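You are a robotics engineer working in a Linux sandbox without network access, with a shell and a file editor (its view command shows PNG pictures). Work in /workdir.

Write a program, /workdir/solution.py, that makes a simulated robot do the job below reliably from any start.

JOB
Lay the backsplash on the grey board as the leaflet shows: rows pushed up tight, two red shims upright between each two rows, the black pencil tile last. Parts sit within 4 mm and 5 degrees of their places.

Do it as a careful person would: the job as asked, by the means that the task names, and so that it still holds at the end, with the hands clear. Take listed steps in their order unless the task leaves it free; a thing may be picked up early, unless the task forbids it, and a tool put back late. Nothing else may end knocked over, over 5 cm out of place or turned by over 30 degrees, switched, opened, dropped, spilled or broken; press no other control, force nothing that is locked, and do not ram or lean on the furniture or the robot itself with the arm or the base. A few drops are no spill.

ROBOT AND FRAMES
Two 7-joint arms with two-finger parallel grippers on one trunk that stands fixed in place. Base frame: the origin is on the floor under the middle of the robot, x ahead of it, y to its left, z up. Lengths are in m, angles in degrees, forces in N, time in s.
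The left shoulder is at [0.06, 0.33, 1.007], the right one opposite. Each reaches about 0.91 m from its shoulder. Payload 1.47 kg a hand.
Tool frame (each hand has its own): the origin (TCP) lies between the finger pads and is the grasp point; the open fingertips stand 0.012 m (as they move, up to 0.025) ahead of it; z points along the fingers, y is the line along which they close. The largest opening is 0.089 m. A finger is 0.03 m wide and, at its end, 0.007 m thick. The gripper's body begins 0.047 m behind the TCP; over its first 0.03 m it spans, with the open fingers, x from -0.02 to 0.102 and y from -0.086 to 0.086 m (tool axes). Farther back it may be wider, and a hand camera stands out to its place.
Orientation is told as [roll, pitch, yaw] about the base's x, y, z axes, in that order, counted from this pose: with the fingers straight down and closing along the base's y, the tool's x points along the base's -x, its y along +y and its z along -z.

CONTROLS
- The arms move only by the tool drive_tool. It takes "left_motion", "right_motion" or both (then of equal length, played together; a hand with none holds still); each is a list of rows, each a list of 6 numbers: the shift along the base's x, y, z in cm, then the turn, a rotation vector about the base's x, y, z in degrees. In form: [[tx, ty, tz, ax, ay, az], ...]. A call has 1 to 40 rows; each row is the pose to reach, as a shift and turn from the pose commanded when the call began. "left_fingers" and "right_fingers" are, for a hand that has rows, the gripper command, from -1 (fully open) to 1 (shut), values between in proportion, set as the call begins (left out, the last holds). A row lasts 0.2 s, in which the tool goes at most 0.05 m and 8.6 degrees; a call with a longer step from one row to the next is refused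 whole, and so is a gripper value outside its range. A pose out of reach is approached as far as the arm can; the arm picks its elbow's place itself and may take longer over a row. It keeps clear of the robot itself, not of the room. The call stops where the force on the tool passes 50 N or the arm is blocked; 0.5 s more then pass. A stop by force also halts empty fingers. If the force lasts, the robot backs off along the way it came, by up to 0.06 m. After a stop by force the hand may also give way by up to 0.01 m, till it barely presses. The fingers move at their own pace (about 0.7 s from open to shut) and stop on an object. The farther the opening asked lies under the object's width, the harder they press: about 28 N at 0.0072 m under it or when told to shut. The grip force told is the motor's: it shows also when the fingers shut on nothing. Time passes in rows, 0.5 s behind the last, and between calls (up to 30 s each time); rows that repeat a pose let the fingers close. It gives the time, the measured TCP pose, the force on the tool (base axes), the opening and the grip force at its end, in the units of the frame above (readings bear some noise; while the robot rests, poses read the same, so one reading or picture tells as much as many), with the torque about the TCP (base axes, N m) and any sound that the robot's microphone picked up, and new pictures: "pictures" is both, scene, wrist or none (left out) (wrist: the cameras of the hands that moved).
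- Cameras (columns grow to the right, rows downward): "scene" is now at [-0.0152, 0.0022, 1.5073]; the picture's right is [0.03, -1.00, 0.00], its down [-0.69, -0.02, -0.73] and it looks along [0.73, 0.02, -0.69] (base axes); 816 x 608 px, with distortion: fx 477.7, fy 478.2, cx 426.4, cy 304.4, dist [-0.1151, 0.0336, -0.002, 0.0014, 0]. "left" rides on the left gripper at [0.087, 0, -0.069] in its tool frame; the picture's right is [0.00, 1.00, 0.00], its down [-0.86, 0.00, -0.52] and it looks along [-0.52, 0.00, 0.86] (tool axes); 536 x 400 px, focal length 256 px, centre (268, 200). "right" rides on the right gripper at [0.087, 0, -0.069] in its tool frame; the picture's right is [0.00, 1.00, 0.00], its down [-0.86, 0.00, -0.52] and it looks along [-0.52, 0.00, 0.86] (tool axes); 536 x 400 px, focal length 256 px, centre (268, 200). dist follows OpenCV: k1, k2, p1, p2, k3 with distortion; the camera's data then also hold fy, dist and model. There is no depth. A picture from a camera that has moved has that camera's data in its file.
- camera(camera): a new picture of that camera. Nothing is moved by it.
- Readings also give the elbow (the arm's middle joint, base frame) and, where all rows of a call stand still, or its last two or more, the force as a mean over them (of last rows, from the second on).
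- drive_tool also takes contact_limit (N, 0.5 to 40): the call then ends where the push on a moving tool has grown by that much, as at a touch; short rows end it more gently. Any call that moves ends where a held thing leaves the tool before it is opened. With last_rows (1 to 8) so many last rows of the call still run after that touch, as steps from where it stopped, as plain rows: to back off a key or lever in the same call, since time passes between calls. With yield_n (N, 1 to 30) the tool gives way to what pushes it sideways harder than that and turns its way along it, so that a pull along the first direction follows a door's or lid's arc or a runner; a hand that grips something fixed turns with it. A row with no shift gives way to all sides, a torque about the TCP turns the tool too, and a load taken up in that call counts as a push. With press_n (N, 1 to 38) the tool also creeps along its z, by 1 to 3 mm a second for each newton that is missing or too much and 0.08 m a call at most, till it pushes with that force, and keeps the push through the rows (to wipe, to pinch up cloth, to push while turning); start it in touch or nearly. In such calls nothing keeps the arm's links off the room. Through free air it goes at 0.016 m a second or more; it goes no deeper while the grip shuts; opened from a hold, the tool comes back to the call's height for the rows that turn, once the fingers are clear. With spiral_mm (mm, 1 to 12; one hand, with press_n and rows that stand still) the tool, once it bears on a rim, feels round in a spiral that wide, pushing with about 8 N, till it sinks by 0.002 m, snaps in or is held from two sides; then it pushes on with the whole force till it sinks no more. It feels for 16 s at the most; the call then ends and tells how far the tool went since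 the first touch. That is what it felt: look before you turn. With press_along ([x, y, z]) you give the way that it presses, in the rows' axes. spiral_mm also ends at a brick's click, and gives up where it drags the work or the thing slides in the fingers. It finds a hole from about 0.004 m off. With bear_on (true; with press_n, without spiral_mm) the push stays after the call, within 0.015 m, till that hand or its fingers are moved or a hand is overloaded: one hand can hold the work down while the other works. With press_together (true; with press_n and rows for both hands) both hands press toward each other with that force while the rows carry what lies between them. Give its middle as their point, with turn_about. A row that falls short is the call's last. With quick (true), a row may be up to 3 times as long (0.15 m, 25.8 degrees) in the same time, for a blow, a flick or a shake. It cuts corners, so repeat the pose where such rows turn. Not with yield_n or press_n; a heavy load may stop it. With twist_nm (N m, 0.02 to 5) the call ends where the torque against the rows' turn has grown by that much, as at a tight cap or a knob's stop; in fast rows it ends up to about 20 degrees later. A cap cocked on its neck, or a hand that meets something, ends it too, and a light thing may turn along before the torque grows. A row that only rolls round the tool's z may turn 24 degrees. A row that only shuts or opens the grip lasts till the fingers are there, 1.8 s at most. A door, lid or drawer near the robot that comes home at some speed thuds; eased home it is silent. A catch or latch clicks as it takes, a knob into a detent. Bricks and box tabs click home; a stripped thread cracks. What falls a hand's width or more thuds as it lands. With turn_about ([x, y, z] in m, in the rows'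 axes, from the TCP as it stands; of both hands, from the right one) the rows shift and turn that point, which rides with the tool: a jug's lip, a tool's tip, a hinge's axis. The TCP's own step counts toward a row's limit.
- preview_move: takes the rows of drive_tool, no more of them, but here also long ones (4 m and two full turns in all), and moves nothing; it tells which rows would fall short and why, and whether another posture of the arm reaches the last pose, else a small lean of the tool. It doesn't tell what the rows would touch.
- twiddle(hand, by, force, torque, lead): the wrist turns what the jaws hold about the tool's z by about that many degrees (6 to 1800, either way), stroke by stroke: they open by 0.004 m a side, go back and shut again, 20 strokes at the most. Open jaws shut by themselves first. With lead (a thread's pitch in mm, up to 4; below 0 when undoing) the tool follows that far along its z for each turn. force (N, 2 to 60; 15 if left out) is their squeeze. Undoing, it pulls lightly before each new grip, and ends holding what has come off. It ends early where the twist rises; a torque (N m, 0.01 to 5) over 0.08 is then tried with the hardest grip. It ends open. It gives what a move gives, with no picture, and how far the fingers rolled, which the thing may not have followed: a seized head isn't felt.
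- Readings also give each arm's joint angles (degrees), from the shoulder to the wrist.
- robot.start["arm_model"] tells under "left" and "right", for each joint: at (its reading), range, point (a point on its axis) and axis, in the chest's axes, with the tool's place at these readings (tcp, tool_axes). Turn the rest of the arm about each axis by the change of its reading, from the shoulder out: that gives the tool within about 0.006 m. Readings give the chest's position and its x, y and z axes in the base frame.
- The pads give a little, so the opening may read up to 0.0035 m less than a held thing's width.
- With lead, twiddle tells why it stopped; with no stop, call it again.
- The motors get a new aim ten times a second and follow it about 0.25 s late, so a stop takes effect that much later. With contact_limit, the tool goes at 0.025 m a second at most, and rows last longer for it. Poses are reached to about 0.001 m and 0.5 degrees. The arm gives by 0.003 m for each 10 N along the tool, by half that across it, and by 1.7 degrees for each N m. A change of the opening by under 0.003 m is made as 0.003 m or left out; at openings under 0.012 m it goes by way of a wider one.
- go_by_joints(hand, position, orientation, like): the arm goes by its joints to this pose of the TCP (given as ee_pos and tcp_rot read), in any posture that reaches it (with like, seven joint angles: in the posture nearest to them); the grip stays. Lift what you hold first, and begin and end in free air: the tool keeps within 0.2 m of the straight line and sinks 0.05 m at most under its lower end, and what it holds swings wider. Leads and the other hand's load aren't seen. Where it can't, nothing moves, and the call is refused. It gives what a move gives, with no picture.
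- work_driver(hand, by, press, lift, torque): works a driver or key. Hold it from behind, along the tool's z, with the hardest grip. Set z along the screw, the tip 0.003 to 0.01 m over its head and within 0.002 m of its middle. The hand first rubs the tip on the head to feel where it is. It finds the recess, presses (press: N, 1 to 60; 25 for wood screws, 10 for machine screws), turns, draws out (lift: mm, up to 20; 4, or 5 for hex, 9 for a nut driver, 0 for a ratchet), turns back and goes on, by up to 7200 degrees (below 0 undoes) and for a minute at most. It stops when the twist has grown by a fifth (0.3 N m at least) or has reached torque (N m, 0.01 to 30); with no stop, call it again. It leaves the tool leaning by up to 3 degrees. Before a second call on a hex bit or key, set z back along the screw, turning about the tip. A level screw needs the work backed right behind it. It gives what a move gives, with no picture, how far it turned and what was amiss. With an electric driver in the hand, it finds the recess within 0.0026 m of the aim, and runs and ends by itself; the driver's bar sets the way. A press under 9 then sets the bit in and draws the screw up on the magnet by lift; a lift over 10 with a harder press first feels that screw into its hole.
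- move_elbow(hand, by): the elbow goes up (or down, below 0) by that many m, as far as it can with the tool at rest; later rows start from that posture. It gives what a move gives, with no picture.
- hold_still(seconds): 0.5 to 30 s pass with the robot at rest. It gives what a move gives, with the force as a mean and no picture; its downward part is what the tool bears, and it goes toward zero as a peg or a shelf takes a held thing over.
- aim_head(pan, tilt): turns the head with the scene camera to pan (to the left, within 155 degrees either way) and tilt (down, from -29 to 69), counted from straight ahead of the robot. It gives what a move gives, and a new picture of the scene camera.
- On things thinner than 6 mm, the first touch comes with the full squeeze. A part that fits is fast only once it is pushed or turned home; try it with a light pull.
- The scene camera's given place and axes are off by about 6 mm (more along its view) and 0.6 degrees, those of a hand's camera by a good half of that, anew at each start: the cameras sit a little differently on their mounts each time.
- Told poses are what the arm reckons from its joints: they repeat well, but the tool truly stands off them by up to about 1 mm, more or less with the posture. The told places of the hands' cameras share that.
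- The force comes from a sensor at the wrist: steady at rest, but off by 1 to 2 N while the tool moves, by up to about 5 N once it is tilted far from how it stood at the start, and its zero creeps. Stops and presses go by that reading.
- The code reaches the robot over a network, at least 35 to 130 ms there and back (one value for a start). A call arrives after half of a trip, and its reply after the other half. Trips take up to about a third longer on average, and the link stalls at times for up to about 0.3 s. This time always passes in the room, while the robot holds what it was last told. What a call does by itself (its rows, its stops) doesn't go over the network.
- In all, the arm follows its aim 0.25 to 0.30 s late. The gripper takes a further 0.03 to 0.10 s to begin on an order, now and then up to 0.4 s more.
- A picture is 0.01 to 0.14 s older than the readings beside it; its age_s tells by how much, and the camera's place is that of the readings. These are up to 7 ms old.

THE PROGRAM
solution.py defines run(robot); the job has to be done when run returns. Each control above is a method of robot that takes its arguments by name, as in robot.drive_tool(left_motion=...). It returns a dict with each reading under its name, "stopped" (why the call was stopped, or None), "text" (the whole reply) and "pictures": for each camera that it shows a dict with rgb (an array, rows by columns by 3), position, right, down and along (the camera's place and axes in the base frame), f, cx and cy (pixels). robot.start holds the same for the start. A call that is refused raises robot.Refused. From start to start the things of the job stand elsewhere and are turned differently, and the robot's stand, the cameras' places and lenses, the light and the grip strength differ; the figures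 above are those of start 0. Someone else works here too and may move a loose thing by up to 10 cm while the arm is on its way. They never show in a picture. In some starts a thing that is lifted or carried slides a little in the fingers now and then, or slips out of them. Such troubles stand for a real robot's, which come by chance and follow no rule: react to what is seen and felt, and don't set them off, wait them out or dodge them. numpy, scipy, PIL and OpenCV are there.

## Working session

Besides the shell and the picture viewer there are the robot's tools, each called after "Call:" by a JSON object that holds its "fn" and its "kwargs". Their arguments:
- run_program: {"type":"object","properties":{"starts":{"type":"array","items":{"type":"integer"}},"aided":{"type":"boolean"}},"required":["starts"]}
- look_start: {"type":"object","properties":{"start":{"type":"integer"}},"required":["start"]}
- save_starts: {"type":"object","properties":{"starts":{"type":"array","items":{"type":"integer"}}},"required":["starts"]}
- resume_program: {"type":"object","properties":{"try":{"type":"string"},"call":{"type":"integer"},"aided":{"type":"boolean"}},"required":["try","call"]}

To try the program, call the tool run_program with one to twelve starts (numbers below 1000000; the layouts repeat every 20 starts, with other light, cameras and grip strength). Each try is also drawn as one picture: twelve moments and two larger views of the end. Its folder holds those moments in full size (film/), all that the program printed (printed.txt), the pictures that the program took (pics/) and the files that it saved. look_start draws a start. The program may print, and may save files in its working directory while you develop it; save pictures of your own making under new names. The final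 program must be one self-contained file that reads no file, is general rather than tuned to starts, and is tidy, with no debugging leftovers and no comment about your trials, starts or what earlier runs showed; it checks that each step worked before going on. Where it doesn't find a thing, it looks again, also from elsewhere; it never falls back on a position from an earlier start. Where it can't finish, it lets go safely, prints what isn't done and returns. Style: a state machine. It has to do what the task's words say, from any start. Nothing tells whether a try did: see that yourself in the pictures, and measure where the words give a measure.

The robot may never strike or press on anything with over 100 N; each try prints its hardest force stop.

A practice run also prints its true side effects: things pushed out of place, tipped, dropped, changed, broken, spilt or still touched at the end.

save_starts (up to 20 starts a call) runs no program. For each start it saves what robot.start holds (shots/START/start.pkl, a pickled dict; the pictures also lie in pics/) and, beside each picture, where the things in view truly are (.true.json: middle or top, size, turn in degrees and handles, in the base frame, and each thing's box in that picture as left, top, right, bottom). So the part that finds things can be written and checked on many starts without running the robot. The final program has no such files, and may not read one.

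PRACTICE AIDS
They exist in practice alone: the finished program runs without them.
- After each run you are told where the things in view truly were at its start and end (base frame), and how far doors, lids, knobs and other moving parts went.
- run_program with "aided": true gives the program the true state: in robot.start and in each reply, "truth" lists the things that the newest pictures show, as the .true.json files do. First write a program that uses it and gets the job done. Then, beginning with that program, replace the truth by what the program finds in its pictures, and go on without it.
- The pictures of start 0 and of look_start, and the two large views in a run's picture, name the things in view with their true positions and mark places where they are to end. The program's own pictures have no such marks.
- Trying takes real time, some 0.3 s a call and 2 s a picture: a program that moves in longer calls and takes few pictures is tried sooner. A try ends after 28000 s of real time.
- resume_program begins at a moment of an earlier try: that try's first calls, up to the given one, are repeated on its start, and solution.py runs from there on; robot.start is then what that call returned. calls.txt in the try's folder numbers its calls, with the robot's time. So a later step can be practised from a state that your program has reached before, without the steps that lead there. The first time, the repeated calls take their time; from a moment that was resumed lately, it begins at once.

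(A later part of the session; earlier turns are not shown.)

```bash
cd /workdir && tail -c +28900 src/e_job.py
```

```text
 not self.arm.feel(raised(pose, 0.002), raised(pose, -0.008)):
            raise Setback(f"the {slot.kind.name} did not come to rest")
        self.let_go()
        self.bench.place(slot, target)
        return State.INSPECT

    def enter(self, origin):
        """Bring a tile or a shim to just above the board, shifting it a little wherever it meets a neighbour.

        A touch lower than the battens' tops is the board itself, met early by a part that has slid in the fingers.
        """
        arm, slot, axes = self.arm, self.slot, self.bench.board.axes
        low, high = self.bench.lane(slot)
        entry, pose = (self.pose_for(origin + axes[:, 1] * (np.clip(slot.v, low + margin, high - margin) - slot.v))
                       for margin in np.minimum((0.004, 0.0008), (high - low) / 2))
        arm.glide(at_height(entry, arm.pose[2]))
        for nudge in SHIM_NUDGES if slot.kind is SHIM else TILE_NUDGES:
            start = raised(shifted(entry, axes[:, :2] @ nudge), 0.003)
            arm.glide(at_height(arm.pose, start[2] + 0.016), raised(start, 0.016))
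            if arm.feel(start, step=0.0015):
                if arm.pose[2] > entry[2] + BATTEN_HEIGHT - 0.0015:
                    continue
                start = at_height(start, arm.pose[2] + 0.0015)
                arm.creep(start)
            if not np.allclose(entry, pose) and arm.feel(start + pose - entry):
                return raised(arm.pose + (entry - pose) * 0.3, -0.003)
            return raised(start + pose - entry, -0.003)
        raise Setback(f"the {slot.kind.name} does not go into its place")

    def thread_pencil(self, origin):
        """The pencil tile just fits: dip one end, feel for the board and the batten with it, then level the tile."""
        arm, way, lever = self.arm, self.bench.board.axes[:, 1] * -self.arm.sign, PENCIL.size[0] / 2
        dip, sag = 5.0, 0.0

        def dipped(pitch, shift, height):
            rise = np.sin(np.radians(pitch)) * lever
            return self.pose_for(origin + way * shift + (rise + height) * UP, sag - pitch)

        for start in (-0.012, -0.035):
            arm.glide(at_height(arm.pose, dipped(dip, start, 0.025)[2]), dipped(dip, start, 0.025))
            if not arm.feel(dipped(dip, start, -0.02), step=0.0015):
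                raise Setback("the pencil tile did not find the board")
            height = arm.pose[2] - dipped(dip, start, 0.0)[2]
            arm.creep(dipped(dip, start, height + 0.003))
            if arm.feel(dipped(dip, start + 0.035, height + 0.003), limit=2.5):
                shift = (arm.pose - dipped(dip, 0.0, 0.0))[:3] @ way - 0.0006
                sag = np.degrees(height / lever)
                arm.creep(dipped(dip + sag, shift, 0.003))
                arm.feel(dipped(0, shift, 0.003), step=0.001)
                return dipped(0, shift, 0.0)
        raise Setback("the pencil tile did not find the batten")

    def inspect(self):
        """Rise from the part and see where it has come to lie."""
        arm, slot = self.arm, self.slot
        view = arm.glide(raised(arm.pose, 0.012), raised(arm.pose, 0.045 if slot.kind is SHIM else 0.06), look=True)
        if slot.kind is SHIM:
            views = [view, self.hover(self.facing(slot.part), 0.056, look=True)]
            seen = fit_standing(views, slot.part, self.bench.board.origin[2] + 0.014)
        else:
            seen = refine([view], slot.part)
        if seen.match < 0.55:
            slot.fill(None)
            raise Setback(f"the {slot} is not where it was put")
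        slot.part = seen
        return State.CHOOSE

    def shift(self):
        """Draw a laid tile to its place."""
        bench, slot = self.bench, self.slot
        shift = -bench.board.axes[:, :2] @ bench.residue(slot)[:2]
        self.drag(slot.part, shift)
        bench.place(slot, replace(slot.part, origin=slot.part.origin + shift))
        return State.INSPECT

    def centre(self):
        """Bring a standing shim to its place along the joint by closing the fingers loosely on its edges."""
        bench, slot = self.bench, self.slot
        shim, goal = bench.target(slot, 0, bench.error(slot)[1]), bench.target(slot)
        self.take(min(self.arms, key=lambda arm: np.linalg.norm(arm.shoulder - shim.origin)))
        arm, start = self.arm, self.facing(shim)
        self.hover(start, 0.04)
        if arm.feel(start, step=0.003):
            raise Setback(f"the fingers met the {slot}")
        arm.set_fingers(SHIM.size[0] + 0.001)
        arm.feel(*[shifted(start, goal.origin - shim.origin)] * 2, limit=12.0)
        arm.set_fingers(0.04)
        bench.place(slot, goal)
        return State.INSPECT

    # -- pushing a row up tight

    def pusher(self, slot):
        """The arm, its pose at the touch with the part in its place, and the opening for the push."""
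        board, poses = self.bench.board, []
        opening = min(slot.kind.size[0] - 0.024, 0.07)
        for tilt in TILTS:
            sine, cosine = np.sin(np.radians(tilt)), np.cos(np.radians(tilt))
            lead = 0.015 * cosine + (0.0055 / cosine - fingertip(opening)) * sine
            u = slot.u + slot.kind.size[1] / 2 + lead + slot.slack + 0.005
            poses.append(pose_at(board.outward((u, slot.v, 0.003 + hang(opening, tilt))), board.yaw, tilt))
        arm, start = self.easiest(poses, self.arms)
        return arm, shifted(start, -board.axes[:, 0] * (slot.slack + 0.005)), opening

    def push(self):
        """Push a part toward the near batten with the edges of both fingers, which also squares it."""
        bench, slot = self.bench, self.slot
        way, aim, (u, v, yaw) = bench.board.axes[:, 0], bench.aim(slot), bench.error(slot)
        arm, pose, opening = self.pusher(slot)
        self.take(arm)
        for margin in (0.005, 0.018, 0.031):
            start = shifted(pose, way * (max(u, 0) + margin + 0.0007 * abs(yaw)))
            self.hover(start, opening)
            arm.glide(raised(start, slot.kind.size[2] + 0.008))
            if not arm.feel(start, step=0.003, limit=4.0):
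                break
        else:
            raise Setback(f"the fingers met something behind the {slot}")
        force = 5.0 + 2 * slot.corrections
        if slot.backed and not aim:
            arm.feel(*[shifted(pose, -0.001 * force * way)] * 2, step=0.0007, limit=force)
        else:
            arm.feel(*[shifted(pose, aim * way)] * 3, step=0.0007, limit=force)
        slot.fill(bench.target(slot, max((arm.tool.origin - pose[:3]) @ way, 0), v), aim)
        arm.glide(start, raised(start, CARRY_HEIGHT))
        return State.CHOOSE

    def check(self):
        """Measure all that is laid, in two pictures from above; the first one shows the faces of the shims."""
        bench, board = self.bench, self.bench.board
        poses = [pose_at(board.outward((u, 0.0, 0.13)), board.yaw, tilt) for u, tilt in ((0.15, 0), (0.01, 15))]
        self.take(self.arm if self.strain(self.arm, *poses) < 3 else self.easiest(poses[:1], self.arms)[0])
        views = [self.arm.glide(pose, opening=0.0, look=True) for pose in poses]
        for slot in bench.slots:
            if slot.part:
                if slot.kind is SHIM:
                    guess = bench.target(slot, 0, bench.error(slot)[1])
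                    seen = fit_standing(views[:1], guess, board.origin[2] + 0.013)
                else:
                    seen = refine(views, slot.part, reach=0.008 if self.disturbed else 0.004)
                slot.part, slot.checked = seen if seen.match > 0.45 else None, True
        self.disturbed = False
        return State.CHOOSE

    # -- putting right a part that has strayed

    def park(self):
        """Put the held part down on a free spot of the table; a shim that is on its side or head is let topple."""
        arm, kind, bench = self.arm, self.held.kind, self.bench
        upend, unsteady = kind in TO_UPEND, kind not in (*TILES, *TO_UPEND, SHIM)
        outward = bench.board.yaw + 90 * arm.sign * upend
        heading = outward if not upend or kind is FLAT_SHIM and self.held.axes[0, 0] > 0 else outward - 180 * arm.sign
        self.slot = None
        for spot in bench.free_spots(kind, outward, arm.sign, (0.28, 0.46) if upend else (0.22, 0.57)):
            pose = self.pose_for(spot.origin, 30.0 * unsteady, heading)
            if self.strain(arm, pose, self.pinching(spot) if upend else pose) < np.inf:
                break
        else:
            raise Setback(f"there is no free spot for the {kind.name}")
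        self.bring(raised(pose, CARRY_HEIGHT + BOARD.size[2]))
        self.put_down(pose)
        self.let_go()
        arm.glide(raised(arm.pose, 0.04))
        if not unsteady:
            bench.loose.append(spot)
        self.part = spot
        if kind is FLAT_SHIM:
            return State.CHOOSE if bench.vacancy(spot.origin) is None else State.STAND_UP
        return State.TURN_OVER if upend else State.CHOOSE

    def put_down(self, pose):
        """Lower the held part from above a pose until it touches."""
        self.arm.glide(raised(pose, 0.025))
        if not self.arm.feel(raised(pose, -0.015), step=0.0015):
            raise Setback(f"the {self.held.kind.name} did not come to rest")

    @staticmethod
    def pinching(part):
        """The pose in which the fingers' corners hold a flat part by one end, the hand leaning to that side."""
        axes = part.axes @ frame_of(pose_at(UP, 180, -25)).axes
        end = part.outward((0.0035 - part.half[0], 0, part.half[2] - part.kind.depth))
        return pose_of(Frame(end - axes @ (FINGER_WIDTH / 2, 0, fingertip(part.kind.size[1])), axes))

    def pinch(self):
        """Take the parked part by one end; a quarter turn of the hand then has it upright."""
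        pose, opening = self.pinching(self.part), self.part.kind.size[1] + 0.012
        self.hover(pose, opening)
        self.close_on(self.part, pose, opening)

    def swing_up(self, pose):
        """Lift the pinched part and bend the wrist back, so that the part hangs upright above a pose."""
        above = raised(pose, 0.1)
        self.arm.glide(at_height(self.arm.pose, above[2] + 0.04))
        self.arm.go(above, WRIST_BACK)
        self.assure_hold()

    def leave_upright(self):
        arm, self.held = self.arm, None
        arm.set_fingers(arm.opening + 0.02)
        arm.glide(raised(arm.pose, 0.1))
        arm.rest()

    def stand_up(self):
        """Swing a flat shim upright and feel it into a rack's narrow groove; it is then searched for anew."""
        arm, board = self.arm, self.bench.board
        place = Frame(self.bench.vacancy(self.part.origin), board.axes)
        arm.rest()
        view = self.hover(pose_at(place.outward((-0.044, 0, 0.03)), board.yaw, 28), WIDEST, look=True)
        shim = self.bench.standing_shim(find_groove(view, place))
        self.pinch()
        seated = self.pose_for(shim.origin, 90, board.yaw)
        self.swing_up(seated)
        for nudge in GROOVE_NUDGES:
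            above = raised(shifted(seated, board.axes[:, 0] * nudge), RACK[2] - RACK_FLOOR + 0.004)
            arm.glide(at_height(arm.pose, max(arm.pose[2], above[2])), above)
            arm.feel(above, at_height(above, seated[2] + 0.001), limit=2.5)
            if arm.pose[2] < seated[2] + 0.005:
                self.leave_upright()
                return State.CHOOSE
        raise Setback("the shim does not go into the rack")

    def turn_over(self):
        """Stand an upturned tile on its end and push it over onto its back; it is then searched for anew."""
        arm, kind, heading = self.arm, self.part.kind, self.bench.board.yaw
        arm.rest()
        self.pinch()
        for spot in self.bench.free_spots(kind, heading, arm.sign, (0.22, 0.47)):
            foot = spot.outward(spot.half * (1, 0, -1))
            pose = self.pose_for(foot + spot.half[0] * UP, 90, heading)
            beyond = pose_at(foot + spot.axes @ (0.032, 0, kind.size[0] - 0.008 + hang(0, 0)), heading)
            if self.strain(arm, pose, beyond) < np.inf:
                break
        else:
            raise Setback(f"there is no room to turn the {kind.name}")
        self.swing_up(pose)
        self.put_down(pose)
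        self.leave_upright()
        self.hover(beyond, 0.0)
        arm.glide(beyond)
        arm.feel(shifted(beyond, -0.04 * spot.axes[:, 0]), step=0.003, limit=4.0)
        return State.CHOOSE

    # -- trouble and the end

    def recover(self):
        """Put down what the hand still holds and draw back; the part in work has to be found anew."""
        arm, bench = self.arm, self.bench
        if self.held and arm.holds(self.held.kind.size[1]):
            if self.slot:
                self.take(arm)
                return State.PARK
            arm.feel(at_height(arm.pose, bench.table), step=0.003)
        self.held = None
        if arm:
            if arm.reading("gripper_force") > 5:
                arm.set_fingers(arm.opening + 0.005)
            arm.glide(at_height(arm.pose, max(arm.pose[2], 0.85)))
        if self.head_mount is None:
            return State.FIND_BOARD if self.setbacks < len(HEAD_POSES) else State.FINISH
        bench.loose = [part for part in bench.loose if part is not self.part]
        self.disturbed, self.searches = any(slot.part for slot in bench.slots), 0
        return State.CHOOSE

    def finish(self):
        """Tell what isn't done, going by the last measurements, and take the hands away."""
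        faults = ["the board is empty"]
        if self.bench:
            faults = [f"the {slot} is missing" for slot in self.bench.slots if not slot.part]
            faults += [f"the {slot} is off its place" for slot in self.bench.slots
                       if slot.part and not self.bench.in_place(slot, TOLERANCE)]
        print("Not done: " + "; ".join(faults) + "." if faults else "The backsplash is laid.")
        for arm in self.arms:
            arm.rest()
        return State.DONE


def run(robot):
    Job(robot).run()
```

```bash
cd /workdir && cat src/b_vision.py src/c_arm.py
```

```text
# ----------------------------------------------------------------------------------------------------- vision

def ramp(values, low, high):
    return np.clip((values - low) / (high - low), 0, 1)


def softened(misses):
    """Misses with the large ones shrunk, so that outliers weigh little in a sum of squares."""
    return np.sign(misses) * np.sqrt(np.log1p(misses ** 2))


class View:
    """A picture with its camera's pose, corrected for the way the camera sits on its mount."""

    def __init__(self, picture, mount=np.zeros(6), grey=None, hidden=()):
        self.picture = picture
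        self.logs = np.log(np.asarray(picture["rgb"], np.float32) + 5)
        self.grey = np.zeros(3, np.float32) if grey is None else grey
        self.signals = {}
        self.remount(mount)
        self.clear = np.zeros(self.logs.shape[:2], np.float32)
        self.clear[2:-2, 2:-2] = 1
        self.clear[self.silhouette(hidden) > 0] = 0

    def remount(self, mount):
        told = Frame(np.array(self.picture["position"], float),
                     np.column_stack([self.picture[k] for k in ("right", "down", "along")]))
        self.camera = Frame(told.outward(mount[:3]), told.axes @ Rotation.from_rotvec(mount[3:]).as_matrix())

    def project(self, points):
        local, lens = self.camera.inward(points), self.picture
        depth = np.maximum(local[..., 2], 0.01)
        x, y = local[..., 0] / depth, local[..., 1] / depth
        if lens.get("dist") is not None:
            k1, k2, p1, p2, k3 = lens["dist"]
            r2 = x * x + y * y
            gain = 1 + r2 * (k1 + r2 * (k2 + r2 * k3))
            x, y = (x * gain + 2 * p1 * x * y + p2 * (r2 + 2 * x * x),
                    y * gain + p1 * (r2 + 2 * y * y) + 2 * p2 * x * y)
        return np.stack([lens["f"] * x + lens["cx"], lens.get("fy", lens["f"]) * y + lens["cy"]], -1)

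    def silhouette(self, blocks):
        """A mask of the pixels that some blocks take up, each given by its corners."""
        mask = np.zeros(self.clear.shape, np.uint8)
        for corners in blocks:
            cv2.fillConvexPoly(mask, cv2.convexHull((4 * self.project(corners)).astype(np.int32)), 1, shift=2)
        return mask

    def along_ray(self, point, z):
        """The point at height z that the camera sees in line with the given one."""
        ray = point - self.camera.origin
        return point + ray * (z - point[2]) / ray[2]

    @staticmethod
    def read(image, pixels):
        """Values of an image at a two-dimensional array of pixel positions."""
        pixels = pixels.astype(np.float32)
        return cv2.remap(image, pixels[..., 0], pixels[..., 1], cv2.INTER_LINEAR)

    def signal(self, colour):
        """An image that runs from 0 to about 1 with the likeness to a colour; the board serves as grey card."""
        if colour not in self.signals:
            r, g, b = np.moveaxis(self.logs - self.grey, -1, 0)
            light, cool, green = (r + g + b) / 3, b - r, g - (r + b) / 2
            neutral = np.minimum(ramp(-cool, -0.30, -0.12), ramp(-green, -0.14, -0.07))
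            self.signals[colour] = {
                "grey": lambda: ramp(cool, 0.0, 0.4),
                "white": lambda: ramp(b, -0.3, 0.45) * neutral,
                "green": lambda: ramp(green, 0.02, 0.17) * ramp(cool, -0.40, -0.15),
                "blue": lambda: ramp(cool, -0.05, 0.35) * ramp(-green, -0.14, -0.06),
                "black": lambda: ramp(-r, 0.0, 0.7) * ramp(cool, -0.45, -0.2) * neutral,
                "red": lambda: ramp(r - g, 0.25, 0.9),
                "bare": lambda: ramp(-abs(cool + 0.22), -0.105, -0.045) * ramp(light, -0.5, -0.25) * neutral,
            }[colour]().astype(np.float32)
        return self.signals[colour]

    def unexplained(self, colour, known):
        """The signal of a colour, apart from what the known parts account for; bare clay does not pass for white."""
        blocks = [part.outward(CORNERS * (part.half + 0.003)) for part in known if part.kind.colour == colour]
        signal = self.signal(colour) * self.clear * (1 - self.silhouette(blocks))
        return signal * (1 - self.signal("bare")) if colour == "white" else signal

    def mean_logs(self, points):
        """The median log colour at those of the points that are in sight."""
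        pixels = self.project(points.reshape(1, -1, 3))
        return np.median(self.read(self.logs, pixels)[self.read(self.clear, pixels) > 0.99], axis=0)


def search(view, kind, frame, span_u, span_v, floor, known=(), cell=0.002):
    """Further parts of a kind that lie flat at the height floor within two spans of a frame, the best first."""
    length, width, height = kind.size
    border = int(np.hypot(length, width) / 2 / cell) + 8
    us, vs = (np.arange(low - border * cell, high + border * cell, cell) for low, high in (span_u, span_v))
    points = frame.outward(lattice(us, vs))
    points[..., 2] = floor + (kind.glaze.foot + height) / 2
    pixels = view.project(points)
    plan, seen = view.read(view.signal(kind.colour), pixels), view.read(view.clear, pixels) > 0.99
    fresh = view.read(view.unexplained(kind.colour, known), pixels)
    core = cv2.blur(plan * seen, (int(0.6 * width / cell) | 1,) * 2) > 0.4
    core[:border] = core[-border:] = core[:, :border] = core[:, -border:] = False
    middles = np.argwhere(core)
    if not len(middles):
        return []
    inside, outside = (cv2.blur(np.where(seen, image, fill).astype(np.float32), (2, 2)).ravel()
                       for image, fill in (((plan + 3 * fresh) / 4, 0.2), (fresh, 0.6)))
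    along, across = np.linspace(-1, 1, 12) * (length / 2 - 0.005), np.linspace(-1, 1, 6) * (width / 2 - 0.005)
    strips = [lattice(along, [sign * (width / 2 + 0.0055)]) for sign in (-1, 1)]
    strips += [lattice([sign * (length / 2 + 0.0055)], across) for sign in (-1, 1)]
    index = middles @ (len(vs), 1)
    yaws = np.arange(-kind.turn / 2, kind.turn / 2, np.degrees(0.004 / length))

    def mean(image, offsets, yaw):
        steps = np.ceil(offsets.reshape(-1, 3) @ spin(yaw)[:2].T / cell).astype(int) @ (len(vs), 1)
        return image[index[:, None] + steps].mean(1)

    scores = []
    for yaw in yaws:
        around = np.array([mean(outside, strip, yaw) for strip in strips])
        scores.append(mean(inside, lattice(along, across), yaw) - (around.max(0) + around.mean(0)) / 2)
    best, turns = np.max(scores, 0), yaws[np.argmax(scores, 0)]
    found = []
    while best.max() > 0.28:
        k = best.argmax()
        origin = np.append(points[tuple(middles[k])][:2], floor + height / 2)
        found.append(Part(origin, spin(frame.yaw + turns[k]), kind, best[k]))
        best[found[-1].distance(points[middles[:, 0], middles[:, 1]]) < 0.4 * width] = 0
    return found


def red_patches(view, frame, span_u, span_v, z, known=(), cell=0.001):
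    """The middles of further shim-sized red patches within two spans of a frame, taken to lie at height z."""
    points = frame.outward(lattice(np.arange(*span_u, cell), np.arange(*span_v, cell)))
    points[..., 2] = z
    red = (view.read(view.unexplained("red", known), view.project(points)) > 0.4).astype(np.uint8)
    count, labels = cv2.connectedComponents(cv2.morphologyEx(red, cv2.MORPH_OPEN, np.ones((5, 5))))
    patches = sorted((points[labels == label] for label in range(1, count)), key=len, reverse=True)
    return [patch.mean(0) for patch in patches if 0.0001 < len(patch) * cell ** 2 < 0.003]


def outline(view, part, above):
    """Points (in the part's axes) on the edges that bound the part's colour in a view, with the edges' ways."""
    foot, _, radius, rim = part.kind.glaze
    half = part.half - (rim, rim, 0)
    bounds = np.array([UP * foot - half, half])
    eye = part.inward(view.camera.origin)
    facing = np.array([eye < bounds[0], eye > bounds[1]])
    points, ways = [], []
    for way, (a, b) in enumerate(((1, 2), (0, 2), (0, 1))):
        low, high = bounds[:, way]
        for i, j in ((0, 0), (0, 1), (1, 0), (1, 1)):
            if facing[i, a] == facing[j, b] or high - low < 0.0125:
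                continue
            corner, outward, direction = np.zeros(3), np.zeros(3), np.eye(3)[way]
            corner[[a, b]], outward[[a, b]] = (bounds[i, a], bounds[j, b]), (2 * i - 1, 2 * j - 1)
            if outward[2] > 0:
                normal = np.cross(direction, eye - corner)
                corner += radius * (normal * np.sign(normal @ outward) / np.linalg.norm(normal) - outward)
            stations = np.linspace(low + 0.003, high - 0.003, int(np.clip((high - low) / 0.002, 8, 30)))
            points += [corner + direction * station for station in stations]
            ways += [direction] * len(stations)
    keep = part.outward(points)[:, 2] > above
    return np.array(points)[keep], np.array(ways)[keep]


Edges = namedtuple("Edges", "points pixels normals strengths doubts")


def edges(view, part, reach, above):
    """Where the colour ends across a part's outline, up to reach away from it."""
    points, ways = outline(view, part, above)
    if not len(points):
        return Edges(points, np.zeros((0, 2)), np.zeros((0, 2)), np.zeros(0), np.zeros(0))
    pixels = view.project(part.outward(points))
    tangents = view.project(part.outward(points + 0.001 * ways)) - pixels
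    tangents /= np.linalg.norm(tangents, axis=1, keepdims=True) + 1e-9
    normals = tangents[:, ::-1] * (1, -1)
    normals *= np.sign(((pixels - view.project(part.origin)) * normals).sum(1, keepdims=True))
    foot, doubt, *_ = part.kind.glaze
    lower = points - UP * doubt * np.isclose(points[:, 2:] + part.half[2], foot)
    doubts = abs(((view.project(part.outward(lower)) - pixels) * normals).sum(1))

    span = max(2.5, reach * view.picture["f"] / np.linalg.norm(part.origin - view.camera.origin))
    offsets = np.arange(-np.ceil(span) - 2, np.ceil(span) + 2.1, 0.5)
    lines = pixels[:, None] + offsets[:, None] * normals[:, None]
    profiles = np.mean([view.read(view.signal(part.kind.colour), lines + k * tangents[:, None]) for k in (-1, 0, 1)], 0)
    seen = view.read(view.clear, lines) > 0.99
    drops = (profiles[:, :-6] - profiles[:, 6:] + profiles[:, 2:-4] - profiles[:, 4:-2]) * (seen[:, :-6] & seen[:, 6:])
    offsets = offsets[3:-3]
    peak = np.clip((drops * (1 - 0.3 * (offsets / span) ** 2)).argmax(1), 1, len(offsets) - 2)
    before, top, after = (drops[np.arange(len(points)), peak + k] for k in (-1, 0, 1))
    shifts = offsets[peak] + 0.25 * np.clip((after - before) / np.maximum(2 * top - before - after, 1e-6), -2, 2)
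    keep = seen[:, seen.shape[1] // 2 - 4:seen.shape[1] // 2 + 5].all(1)
    return Edges(*(values[keep] for values in (points, pixels + shifts[:, None] * normals, normals, top, doubts)))


# How far a part may be off along and about its own axes; it turns about the middle of its underside.
FLAT, UNTURNED = (0.01, 0.01, 0, 0, 0, 10), (0.01, 0.01, 0, 0, 0, 0)
LEANING, ANY_WAY = (0.008, 0.001, 0, 8, 0, 1), (0.01, 0.01, 0.01, 10, 10, 10)


def refine(views, part, freedom=FLAT, reach=0.008, above=-np.inf, start=(0, 0, 0, 0, 0, 0)):
    """Fit a part's outline to the pictures; its match is the share of the outline that they bear out."""
    scale = np.array(freedom, float)

    def moved(steps):
        change, foot = steps * scale, -part.half * UP
        turn = Rotation.from_rotvec(change[3:], degrees=True).as_matrix()
        return replace(part, origin=part.outward(change[:3] + foot - turn @ foot), axes=part.axes @ turn)

    def misses(steps, found):
        trial = moved(steps)
        return np.concatenate([((view.project(trial.outward(edge.points)) - edge.pixels) * edge.normals).sum(1)
                               / np.hypot(1, edge.doubts / 1.5) for view, edge in zip(views, found)])

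    steps = np.array(start, float)
    for span, softness in ((reach, 3.0), (reach * 0.6, 2.0), (reach * 0.3, 1.5), (0.0015, 1.5)):
        found = [edges(view, moved(steps), span, above) for view in views]
        strong = np.concatenate([edge.strengths for edge in found]) > 0.2
        if strong.sum() < 8:
            return replace(part, match=0.0)
        steps = least_squares(lambda s: np.append(softened(misses(s, found)[strong] / softness), s), steps,
                              max_nfev=15).x
    return replace(moved(steps), match=np.mean(strong & (abs(misses(steps, found)) < 1.8)))


def best_match(parts):
    return max(parts, key=lambda part: part.match, default=None)


def fit_standing(views, shim, above):
    """Fit an upright shim that may lean either way; only what is above a height is in sight."""
    return best_match(refine(views, shim, LEANING, above=above, start=(0, 0, 0, lean, 0, 0)) for lean in (0, -2, 2))


def red_masks(views, near, known):
    """In each view, the red pixels about a point that belong to none of the known shims."""
    return [(view.unexplained("red", known) > 0.5) * view.silhouette([near + 0.045 * CORNERS]) for view in views]


def triangulate(views, masks, near):
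    """The point in line with the middles of the masks."""
    middles = [np.argwhere(mask).mean(0)[::-1] for mask in masks]
    return least_squares(lambda point: np.ravel([view.project(point) for view in views] - np.array(middles)),
                         near, x_scale=0.001).x


def overlap(views, masks, shim):
    """How well a shim's silhouettes agree with the masks, from 0 to 1."""
    drawn = [view.silhouette(shim.outward(SHIM_BLOCKS)) for view in views]
    shared = sum(cv2.countNonZero(mask & shape) for mask, shape in zip(masks, drawn))
    return shared / (sum(map(cv2.countNonZero, masks + drawn)) - shared)


def fit_fallen(views, masks, middle):
    """The shim, in whatever attitude, that agrees best with the masks."""
    agreement = partial(overlap, views, masks)
    attitudes = Rotation.from_quat(np.random.default_rng(0).normal(size=(1500, 4))).as_matrix()
    trials = sorted((Part(middle - 0.002 * axes[:, 2], axes, SHIM) for axes in attitudes), key=agreement)
    return max((refine(views, trial, ANY_WAY, 0.005) for trial in trials[-12:]), key=agreement)


def find_groove(view, guess, cell=0.0002):
    """The middle of a rack's dark groove near a frame whose first axis runs across it."""
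    points = guess.outward(lattice(np.arange(-0.01, 0.01, cell), np.linspace(-0.012, 0.012, 13)))
    width = round(GROOVE / cell)
    light = np.convolve(view.read(view.logs[..., 0], view.project(points)).mean(1), np.ones(width), "valid")
    return points[light.argmin() + width // 2].mean(0)


def find_screw(view, guess, radius):
    """The point at which a view shows a dark screw head on a batten, within radius of a guess, or None."""
    cell, rim = 0.0004, 18
    steps = np.arange(-int(radius / cell) - rim, int(radius / cell) + rim + 1) * cell
    points = guess + lattice(steps, steps)
    pixels = view.project(points)
    red = view.read(np.exp(view.logs[..., 0]), pixels)
    offsets = lattice(*[np.arange(-rim, rim + 1) * cell] * 2)
    distance = np.linalg.norm(offsets, axis=-1)
    ring, disc = ((distance > 0.0052) & (distance < 0.007)).astype(np.uint8), (distance < 0.0018).astype(np.uint8)
    around = cv2.erode(red * (view.read(view.clear, pixels) > 0.99), ring)
    score = ((around - cv2.dilate(red, disc)) / (around + 10))[rim:-rim, rim:-rim]
    i, j = np.unravel_index(score.argmax(), score.shape)
    if score[i, j] < 0.2:
        return None
    patch = red[i:i + 2 * rim + 1, j:j + 2 * rim + 1]
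    bright, dark = np.median(patch[ring > 0]), patch[disc > 0].mean()
    weights = ramp((bright - patch) / (bright - dark), 0.25, 0.75) * (distance < 0.0062)
    return points[i + rim, j + rim] + np.tensordot(weights, offsets, 2) / weights.sum()


# ------------------------------------------------------------------------------------------------------- arms
# A pose is (x, y, z, heading, tilt, roll).  The heading points from the fingers to the hand camera.  The tilt leans
# the hand away from that side, about the line along which the fingers close, and the roll leans it along that line.

WIDEST = 0.0889
FINGER_WIDTH, FINGER_THICKNESS = 0.031, 0.007
EASY_STRETCH, LONGEST_STRETCH = 0.615, 0.651          # from the shoulder to the wrist
ELBOW_UP, WRIST_BACK = [-20, -45, 0, 145, 0, 80, -20], [0, 45, 0, 135, 0, -70, 0]          # joint angles


class Setback(Exception):
    """A step went otherwise than planned; the job looks at the bench anew."""


def pose_at(point, heading, tilt=0.0, roll=0.0):
    return np.append(point, (heading, tilt, roll))


def shifted(pose, by):
    return pose + pose_at(by, 0)


def raised(pose, by):
    return shifted(pose, by * UP)


def at_height(pose, z):
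    return raised(pose, z - pose[2])


def tool_frame(position, orientation):
    return Frame(np.array(position, float),
                 Rotation.from_euler("xyz", orientation, degrees=True).as_matrix() * (-1, 1, -1))


def frame_of(pose):
    return tool_frame(pose[:3], (pose[5], pose[4], pose[3] + 180))


def pose_of(tool):
    roll, tilt, yaw = Rotation.from_matrix(tool.axes * (-1, 1, -1)).as_euler("xyz", degrees=True)
    return pose_at(tool.origin, wrap(yaw - 180, 360), tilt, roll)


def fingertip(opening):
    """How far the fingertips stand ahead of the grasp point."""
    return np.interp(opening, (0, 0.004, 0.018, 0.031, 0.05, 0.067, 0.089),
                     (0.0245, 0.0251, 0.0257, 0.0251, 0.0231, 0.0198, 0.0127))


def hang(opening, tilt):
    """How far the lowest corner of the fingers lies under the grasp point."""
    return fingertip(opening) * np.cos(np.radians(tilt)) + FINGER_WIDTH / 2 * abs(np.sin(np.radians(tilt)))


def pose_on(tips, opening, tilt):
    """The pose that has the lowest corner of the fingers in the plane of a frame, heading along its first axis."""
    return pose_of(Frame(tips.outward(hang(opening, tilt) * UP), tips.axes @ frame_of(pose_at(UP, 0, tilt)).axes))


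class Arm:
    """One arm with its gripper and camera.  It keeps track of the pose that the motors were last told."""

    def __init__(self, robot, side):
        self.robot, self.side = robot, side
        self.sign = 1 if side == "left" else -1
        self.shoulder = np.array([0.06, 0.33 * self.sign, 1.007])
        self.rest_pose = pose_at((0.30, 0.42 * self.sign, 1.02), 0)
        self.reply = robot.start
        self.pose, self.told = pose_of(self.tool), self.tool
        self.mount, self.grey = np.zeros(6), None

    def reading(self, name):
        return np.array(self.reply[f"{self.side}_{name}"], float)

    @property
    def tool(self):
        return tool_frame(self.reading("ee_pos"), self.reading("tcp_rot"))

    @property
    def opening(self):
        return float(self.reading("grip_width"))

    @property
    def drift(self):
        """How far the shoulder's joints are off their middles; they drift as the arm picks its elbow's place."""
        return abs(self.reading("joint angles")[[0, 2]]).max()

    @property
    def bent_back(self):
        """Whether the wrist has passed through the straight, from where only a move by the joints brings it back."""
        return self.reading("joint angles")[5] < 0

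    def holds(self, width):
        """Whether the shut fingers have stopped on a thing of this width."""
        return abs(self.opening - width + 0.0005) < 0.0025

    def handy(self, heading):
        """Of a heading and its opposite, the one that suits the wrist."""
        return wrap(heading + 20 * self.sign, 180) - 20 * self.sign

    def stretch(self, pose):
        """The distance from the shoulder to the wrist joint when the tool is a little above a pose."""
        axis = frame_of(pose).axes[:, 2]
        flange = pose[:3] + 0.04 * UP - 0.247 * axis - self.shoulder
        across = flange - (flange @ axis) * axis
        return np.linalg.norm(flange - 0.076 * across / np.linalg.norm(across))

    def reaches(self, pose):
        """Whether a pose is in reach; a hand that leans far back needs more distance from the shoulder."""
        return np.interp(pose[4], (28, 65), (0.15, 0.235)) < self.stretch(pose) < LONGEST_STRETCH

    def go(self, pose, posture):
        """Go by the joints to a pose, in the posture nearest to the given one; if refused, ask from nearer by."""
        for _ in range(4):
            try:
                self.reply = self.robot.go_by_joints(hand=self.side, position=pose[:3].tolist(), like=posture,
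                                                     orientation=[pose[5], pose[4], wrap(pose[3] + 180, 360)])
            except self.robot.Refused:
                self.glide(raised(self.pose + (pose - self.pose) * (0.25, 0.25, 0, 0.25, 0, 0), 0.03))
            else:
                self.pose, self.told = pose, frame_of(pose)
                self.arrived()
                return
        self.glide(pose)

    def home(self):
        self.go(self.rest_pose, ELBOW_UP)

    def arrived(self):
        """Whether the tool is at the pose that it was told; if not, the record goes on from where it is."""
        aim, tool = frame_of(self.pose), self.tool
        if np.linalg.norm(tool.origin - aim.origin) < 0.008 and abs(tool.axes - aim.axes).max() < 0.07:
            return True
        self.pose, self.told = pose_of(tool), tool
        return False

    def rest(self):
        """Leave the bench free for the other arm and for the head camera, and undo an awkward posture."""
        if not np.allclose(self.pose, self.rest_pose):
            clear = at_height(self.pose, max(self.pose[2], 0.89 if self.bent_back else 0.85))
            self.glide(*([clear] if self.bent_back else [clear, self.rest_pose]))
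            if self.bent_back or self.drift > 40:
                self.home()

    def drive(self, poses, opening=None, look=False, **options):
        """Play one row for each pose; tells why the arm was stopped, if it was."""
        if opening is not None:
            options[f"{self.side}_fingers"] = float(np.clip(1 - 2 * opening / WIDEST, -1, 1))
        while poses:
            count = 1
            while count < min(len(poses), 40) and abs(poses[count][3] - self.pose[3]) < 150:
                count += 1
            batch, poses = poses[:count], poses[count:]
            options[f"{self.side}_motion"] = [
                np.append((tool.origin - self.told.origin) * 100,
                          Rotation.from_matrix(tool.axes @ self.told.axes.T).as_rotvec(degrees=True)).tolist()
                for tool in map(frame_of, batch)]
            self.reply = self.robot.drive_tool(pictures="wrist" if look and not poses else "none", **options)
            self.follow(batch, bearing="press_n" in options)
            stopped, arrived = self.reply["stopped"], self.arrived()
            if "left the tool" in (stopped or ""):
                raise Setback(f"a part slipped from the {self.side} hand")
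            if stopped:
                return stopped
            if not arrived:
                raise Setback(f"the {self.side} arm fell short of its aim")
        return None

    def follow(self, batch, bearing):
        """Bring the record of the told pose up to date after a call."""
        tool, self.pose, path = self.tool, batch[-1], np.array([self.pose] + batch)
        if self.reply["stopped"]:
            path = np.concatenate([np.linspace(a, b, 20) for a, b in zip(path, path[1:])])
            misses = wrap(path - pose_of(tool), 360) * np.repeat((1, 0.002), 3)
            self.pose = path[np.linalg.norm(misses, axis=1).argmin()]
        if bearing:
            self.pose = at_height(self.pose, tool.origin[2])
        self.told = frame_of(self.pose)
        if not bearing and np.linalg.norm(self.reading("ft_force")) < 3.5:
            error = tool.origin - self.told.origin
            self.told = Frame(self.told.origin + error * np.where(abs(error) > 0.0015, 1, 0.2), self.told.axes)
            if Rotation.from_matrix(tool.axes @ self.told.axes.T).magnitude() > np.radians(0.9):
                self.told.axes = tool.axes

    def glide(self, *waypoints, opening=None, look=False):
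        """Move through free air, easing in and out of each waypoint."""
        poses, start = [], self.pose
        for goal in waypoints:
            change = goal - start
            count = int(np.ceil(max(np.linalg.norm(change[:3]) / 0.028, np.linalg.norm(change[3:]) / 5.2)))
            shares = np.linspace(0, 1, count + (count == 1) + 1)[1:]
            poses += [start + change * s * s * (3 - 2 * s) for s in shares]
            start = goal
        stopped = self.drive(poses + [start], opening, look)
        if stopped:
            raise Setback(f"the {self.side} arm was stopped: {stopped}")
        return self.view() if look else None

    def creep(self, *waypoints, step=0.001, **options):
        """Move slowly along straight lines; tells why the arm was stopped, if it was."""
        poses, start = [], self.pose
        for goal in waypoints:
            change = goal - start
            count = int(np.ceil(max(np.linalg.norm(change[:3]) / step, np.linalg.norm(change[3:]) / 0.7, 1)))
            poses += list(np.linspace(start, goal, count + 1)[1:])
            start = goal
        return self.drive(poses, **options)

    def feel(self, *waypoints, step=0.001, limit=3.0):
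        """Creep until something is touched; tells whether it was."""
        return bool(self.creep(*waypoints, step=step, contact_limit=limit))

    def set_fingers(self, opening):
        """Move the fingers; a stop by force halts them, so they are then told once more."""
        if self.drive([self.pose] * 4, opening) and self.drive([self.pose] * 4, opening):
            raise Setback(f"the {self.side} fingers were stopped")

    def view(self):
        """The hand camera's picture in the last reply, with the fingers masked."""
        gap, tip = self.opening / 2 - 0.001, fingertip(self.opening)
        blocks = ((0.0165, 0.0135, -0.03, tip + 0.001), (0.020, 0.024, -0.04, -0.008), (0.020, 0.035, -0.05, -0.028))
        hidden = [self.tool.outward([(x, sign * y, z) for x in (-half, half) for y in (gap, gap + thick) for z in zs])
                  for sign in (-1, 1) for half, thick, *zs in blocks]
        return View(self.reply["pictures"][self.side], self.mount, self.grey, hidden)
```

```bash
cd /workdir && cat src/z_dev.py t_fin.py t_sweep.py; cat ev.sh seg.sh
```

```text
# ================================================================================== development logging only
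import time as _time, traceback as _tb
np.set_printoptions(precision=4, suppress=True, linewidth=200)
_LOG = open("log.txt", "w")
def _p(*a):
    _LOG.write(" ".join(map(str, a)) + "\n"); _LOG.flush()
_J = []
def _pp(part):
    b = _J[0].bench.board
    e = Rotation.from_matrix(b.axes.T @ part.axes).as_euler("xyz", degrees=True)
    return "%s uvh %s rpy %s m%.2f" % (part.kind.name, (b.inward(part.origin) * 1000).round(1), e.round(1), part.match)
class _Robot:
    def __init__(s, r):
        s._r = r; s.start = r.start; s.Refused = r.Refused; s.n = 0; s.t = 0; s.truth = []
    def __getattr__(s, name):
        f = getattr(s._r, name)
        def g(**k):
            s.n += 1
            r = f(**k); s.t = r.get("t", s.t)
            side = k.get("hand") or ("left" if "left_motion" in k else "right" if "right_motion" in k else None)
            if side:
                b = _J[0].bench.board if _J[0].bench else Frame(np.zeros(3), np.eye(3))
                _p("   #%d t%.1f %s %s n%d uvh%s rot%s F%s w%.4f j%s %s %s" % (
                    s.n, s.t, name[:5], side[0], len(k.get(side + "_motion", [])), (b.inward(r[side + "_ee_pos"]) * 1000).round(1),
                    np.array(r[side + "_tcp_rot"]).round(1), np.array(r[side + "_ft_force"]).round(1), r[side + "_grip_width"],
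                    np.array(r[side + "_joint angles"]).round().astype(int),
                    " ".join("%s=%s" % (a, k[a]) for a in ("contact_limit", "press_n") if a in k) + (" PIC" if r.get("pictures") else ""), (r["stopped"] or "").replace("the force on the tool changed by as much as was asked","TOUCH").split("; the commanded")[0][:150]))
            else:
                _p("   #%d %s" % (s.n, name))
            if r.get("pictures") and r.get("truth"):
                s.truth = r["truth"]["things"] if isinstance(r["truth"], dict) else r["truth"]
                if side and _J[0].bench:
                    for t in s.truth:
                        if np.linalg.norm(np.array(t["centre"][:2]) - r[side + "_ee_pos"][:2]) < 0.035:
                            _p("        TRUE", t["name"], (b.inward(t["centre"]) * 1000).round(1), t["yaw"], "tilt", t["tilt"])
            return r
        return g
import pickle as _pk
_REC = {"views": {}, "fits": []}
_vinit, _refine = View.__init__, refine
def _vi(self, picture, mount=np.zeros(6), grey=None, hidden=()):
    _vinit(self, picture, mount, grey, hidden)
    self.n = _J[0].robot.n
    _REC["views"][self.n] = dict(pos=np.array(picture["position"]), mount=mount, grey=grey, hidden=hidden, truth=_J[0].robot.truth)
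View.__init__ = _vi
def refine(views, part, freedom=FLAT, reach=0.008, above=-np.inf, start=(0,) * 6):
    r = _refine(views, part, freedom, reach, above, start)
    _REC["fits"].append(dict(views=[v.n for v in views], origin=part.origin, axes=part.axes, kind=part.kind.name, freedom=freedom, reach=reach, above=above, out=(r.origin, r.axes, r.match), state=_J[0].now))
    return r
def _truth():
    b = _J[0].bench.board
    return "; ".join("%s %s y%.0f t%.1f" % (t["name"], (b.inward(t["centre"]) * 1000).round(1), t["yaw"], t["tilt"]) for t in _J[0].robot.truth
                     if _J[0]._near is not None and np.linalg.norm(np.array(t["centre"][:2]) - _J[0]._near[:2]) < 0.045)
def _wrap_state(name):
    f = getattr(Job, name)
    def g(self):
        t0 = _time.process_time(); self.now = name
        _p("%s [%s]" % (name.upper(), self.slot))
        try:
            r = f(self)
        except (Setback, self.robot.Refused) as e:
            _p("  SETBACK", e); _EV.append("%d:%s:%s" % (self.robot.n, name, str(e)[:60])); raise
        if name == "calibrate":
            _p("  board", self.bench.board.origin, self.bench.board.yaw, [a.mount * 1000 for a in self.arms], self.head_mount * 1000)
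        if name == "survey":
            for p in self.bench.loose: _p("  loose", _pp(p))
        if name == "approach": _p("  seen", _pp(self.part), self.plan and (self.plan.arm.side, self.plan.pose[3:].round(1), self.plan.room))
        if name in ("inspect", "push") and self.slot.part: _p("  laid", _pp(self.slot.part), "err", (np.array(self.bench.error(self.slot)) * (1000, 1000, 1)).round(1))
        if name == "check":
            for s in self.bench.slots:
                if s.part: _p("  check", _pp(s.part), "err", (np.array(self.bench.error(s)) * (1000, 1000, 1)).round(1))
        if name in ("free", "shift", "centre", "park", "stand_up", "turn_over") or name == "seek" and r is State.SURVEY: _EV.append("%d:%s" % (self.robot.n, name.upper()))
        dt = _time.process_time() - t0
        if dt > 1.5: _p("  cpu %.1f" % dt)
        return r
    setattr(Job, name, g)
_EV = []
for _s in State:
    if _s is not State.DONE: _wrap_state(_s.name.lower())
_examine = Job.examine
def _ex(self, point, kinds):
    n0 = self.robot.n; known = [(p.origin, p.axes, p.kind.name, p.kind.size) for p in self.bench.parts]
    r = _examine(self, point, kinds); self._near = r.origin if r else point
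    _REC.setdefault("examined", []).append(dict(views=[n for n in _REC["views"] if n > n0], point=point, kinds=[k.name for k in kinds], known=known,
        racks={k: (p.origin, p.axes) for k, p in self.bench.racks.items()}, out=r and (r.origin, r.axes, r.kind.name, r.kind.size, r.match)))
    _p("  examined", (self.bench.board.inward(point) * 1000).round(), "->", r and (_pp(r), r.kind.size), "| TRUE", _truth())
    return r
Job.examine = _ex
# test of the recoveries: open the fingers at a random point of some carries
_DROP = dict(DROPS)
_bring = Job.bring
def _br(self, *waypoints):
    arm, kind = self.arm, self.held.kind
    if self.now == "carry" and self._dropped.get(self.slot, 0) < _DROP.get("times", 1) and self._rng.random() < _DROP.get(kind.colour, _DROP.get("tile", 0)):
        self._dropped[self.slot] = self._dropped.get(self.slot, 0) + 1
        z = max(waypoints[-1][2], arm.pose[2] + 0.04); path = [at_height(p, z) for p in (arm.pose, *waypoints)]
        s = np.cumsum([0] + [np.linalg.norm((b - a)[:3]) + 1e-6 for a, b in zip(path, path[1:])])
        at = lambda d: np.array([np.interp(d, s, c) for c in np.array(path).T])
        d = s[-1] * self._rng.uniform(-0.1, 1.05) if "late" not in _DROP else s[-1] - self._rng.uniform(0, _DROP["late"]); d = min(max(d, 0), s[-1])
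        arm.glide(*[p for p, k in zip(path, s) if k < d], at(d))
        step = min(0.02, 6 / (1e-6 + max(np.linalg.norm((at(d + 0.001 * k + 0.001) - at(d + 0.001 * k))[3:]) for k in range(60)) / 0.001))
        arm.drive([at(d + step * k * ("late" not in _DROP)) for k in (1, 2, 3)], opening=arm.opening + 0.02)
        raise Setback("TEST drop of " + kind.name)
    return _bring(self, *waypoints)
Job.bring = _br
_survey = Job.survey
def _sv(self):
    global TO_UPEND
    r = _survey(self)
    if not hasattr(self, "_flipped"):
        self._flipped = True
        for p in self.bench.loose:
            if p.kind in TILES[3 * ("halves" in _DROP):6] and self._rng.random() < _DROP.get("flip", 0):
                p.kind = p.kind._replace(name="flip me"); TO_UPEND += (p.kind,)
    return r
Job.survey = _sv
def run(robot):
    r = _Robot(robot); j = Job(r); _J.append(j)
    j._dropped = {}; j._rng = np.random.default_rng(int(np.sum(robot.start["pictures"]["scene"]["rgb"], dtype=np.int64)))
    import builtins
    globals()["print"] = lambda *a: None if str(a[0]).startswith("Setback") else builtins.print(*a)
    try:
        j.run()
    except Exception:
        _p(_tb.format_exc()); print(_tb.format_exc())
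    if j.bench: _REC["board"] = (j.bench.board.origin, j.bench.board.axes)
    _pk.dump(_REC, open("rec.pkl", "wb"))
    _p("EVENTS", " | ".join(_EV))
    print("calls", r.n, "t", r.t, "setbacks", j.setbacks)
"""true final errors (aided runs) from the last truth lists"""
from rp import *
allv=[]
for d in sorted(sum([glob.glob(f'runs/{int(r):03d}_*') for r in sys.argv[1:]],[])):
    if 'is laid' not in open(d+'/printed.txt').read() and 'off its place' not in open(d+'/printed.txt').read() or 'missing' in open(d+'/printed.txt').read(): continue
    rec=pickle.load(open(d+'/rec.pkl','rb')); o=rec['board'][0]; true=np.append(o[:2].round(2),0.751); b=Bench(Frame(true,np.eye(3)))
    ns=sorted(rec['views'])[-2:]; E={}
    for n in ns:
        for t in rec['views'][n]['truth']:
            s=min(b.slots,key=lambda s:np.linalg.norm(b.target(s).origin-t['centre']))
            e=(np.array(t['centre'])-b.target(s).origin)*1000
            if np.linalg.norm(e)<12: E[s]=(e[0],e[1],wrap(t['yaw'],90),t['tilt'])
    a=np.array(list(E.values())); allv+=[(s.row,s.v,s.kind is SHIM,*e) for s,e in E.items()]
    print(d[5:],'board err',((o-true)*1000).round(1),'yaw %.2f'%Frame(*rec['board']).yaw,'n',len(a),'u',a[:,0].min().round(1),a[:,0].max().round(1),'v',a[:,1].min().round(1),a[:,1].max().round(1),'yaw',abs(a[:,2]).max(),'tilt',a[:,3].max())
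a=np.array(allv,float)
for v in sorted(set(a[:,1])):
    for sh in (0,1):
        m=(a[:,1]==v)&(a[:,2]==sh)
        if m.any(): print('v %+.3f'%v,'shim' if sh else 'tile',m.sum(),'mean %.1f sd %.1f min %.1f max %.1f'%(a[m,4].mean(),a[m,4].std(),a[m,4].min(),a[m,4].max()))
for row in range(4):
    for name,m in (('end',(abs(a[:,1])>0.05)&(a[:,2]==0)),('mid',abs(a[:,1])<0.05),('shim',a[:,2]==1)):
        m=m&(a[:,0]==row)
        if m.any(): print(row,name,m.sum(),'u mean %.2f sd %.2f min %.1f max %.1f'%(a[m,3].mean(),a[m,3].std(),a[m,3].min(),a[m,3].max()),'dist max %.1f'%np.hypot(a[m,3],a[m,4]).max())
print(np.sort(np.hypot(a[:,3],a[:,4]))[-12:].round(1))
"""re-fit recorded tile fits with other glaze models"""
from rp import *
import collections, multiprocessing as mp
OPT=[(f,r,m) for f in (0.0,-0.002,0.002) for r in (0.001,0.0018,0.0025) for m in (0.0,0.0005)]
def job(d):
    R=Run(d); b=Bench(R.board); true=np.append(b.board.origin[:2].round(2),0.751); out=[]; V={}; seen=set()
    for f in R.fits:
        if f['state'] not in ('check','inspect') or f['kind'] in('shim','pencil tile') or f['out'][2]<0.6: continue
        o=f['out'][0]; T=[t for n in f['views'] for t in R.rec['views'][n]['truth'] if t['name']==f['kind'] and np.linalg.norm(o[:2]-t['centre'][:2])<0.008]
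        s=min(b.slots,key=lambda s:np.linalg.norm(b.target(s).origin-o))
        if not T or s.kind.name!=f['kind'] or (f['state'],s) in seen or any(n not in R.file for n in f['views']): continue
        seen.add((f['state'],s)); vs=[V.setdefault(n,None) or V.__setitem__(n,R.view(n)) or V[n] for n in f['views']]; p=R.part(f); es=[]
        for df,r,m in OPT:
            g=p.kind.glaze; q=refine(vs,replace(p,kind=p.kind._replace(glaze=Glaze(g.foot+df,g.doubt,r,m))),reach=f['reach'])
            es.append([*((b.board.inward(q.origin)-(np.array(T[0]['centre'])-true))[:2]*1000),q.match])
        out.append((f['state'],p.kind.colour,es))
    return out
if __name__=='__main__':
    with mp.Pool() as P: A=sum(P.map(job,sorted(glob.glob('runs/025_*')+glob.glob('runs/030_*'))),[])
    for k,o in enumerate(OPT):
        print(np.array(o)*1000,' | '.join('%s %s'%(st[:2]+c[0],'%.2f %.2f m%.2f'%(*np.sqrt((a[:,:2]**2).mean(0)),a[:,2].mean())) for st in('inspect','check') for c in GLAZES for a in [np.array([e[k] for s,cc,e in A if s==st and cc==c])]))
#!/bin/bash
for d in /workdir/runs/$(printf %03d $1)_*; do echo "== ${d##*start}: $(tail -1 $d/log.txt | sed 's/EVENTS//; s/carry:TEST drop of/drop/g; s/the //g; s/ tile//g; s/a part slipped from \(left\|right\) hand/SLIP/g' | tr '|' '\n' | awk '{k=$0; sub(/^ *[0-9]+:/,"",k); c[k]++; if (c[k]<=4) printf "%s|", $0; else if (c[k]==5) printf " (more%s)|", k}' | sed 's/ | */|/g' | cut -c1-900)"; done
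#!/bin/bash
# seg.sh RUN START FROM TO [all]
cd /workdir; ./lv.sh $1 $2; a=$(grep -n "#$3 " /tmp/l.txt | head -1 | cut -d: -f1); b=$(grep -n "#$4 " /tmp/l.txt | head -1| cut -d: -f1); [ -z "$b" ] && b='$'
if [ -n "$5" ]; then sed -n "${a},${b}p" /tmp/l.txt; else sed -n "${a},${b}p" /tmp/l.txt | grep -v "^ #.* n[0-9]* .*w0.0[0-9]* $"; fi | grep -v "^CHOOSE" | grep -v "^ check .* tile" | grep -v "^CHECK" | sed 's/\[None\]//; s/uvh//' | cut -c1-200
```

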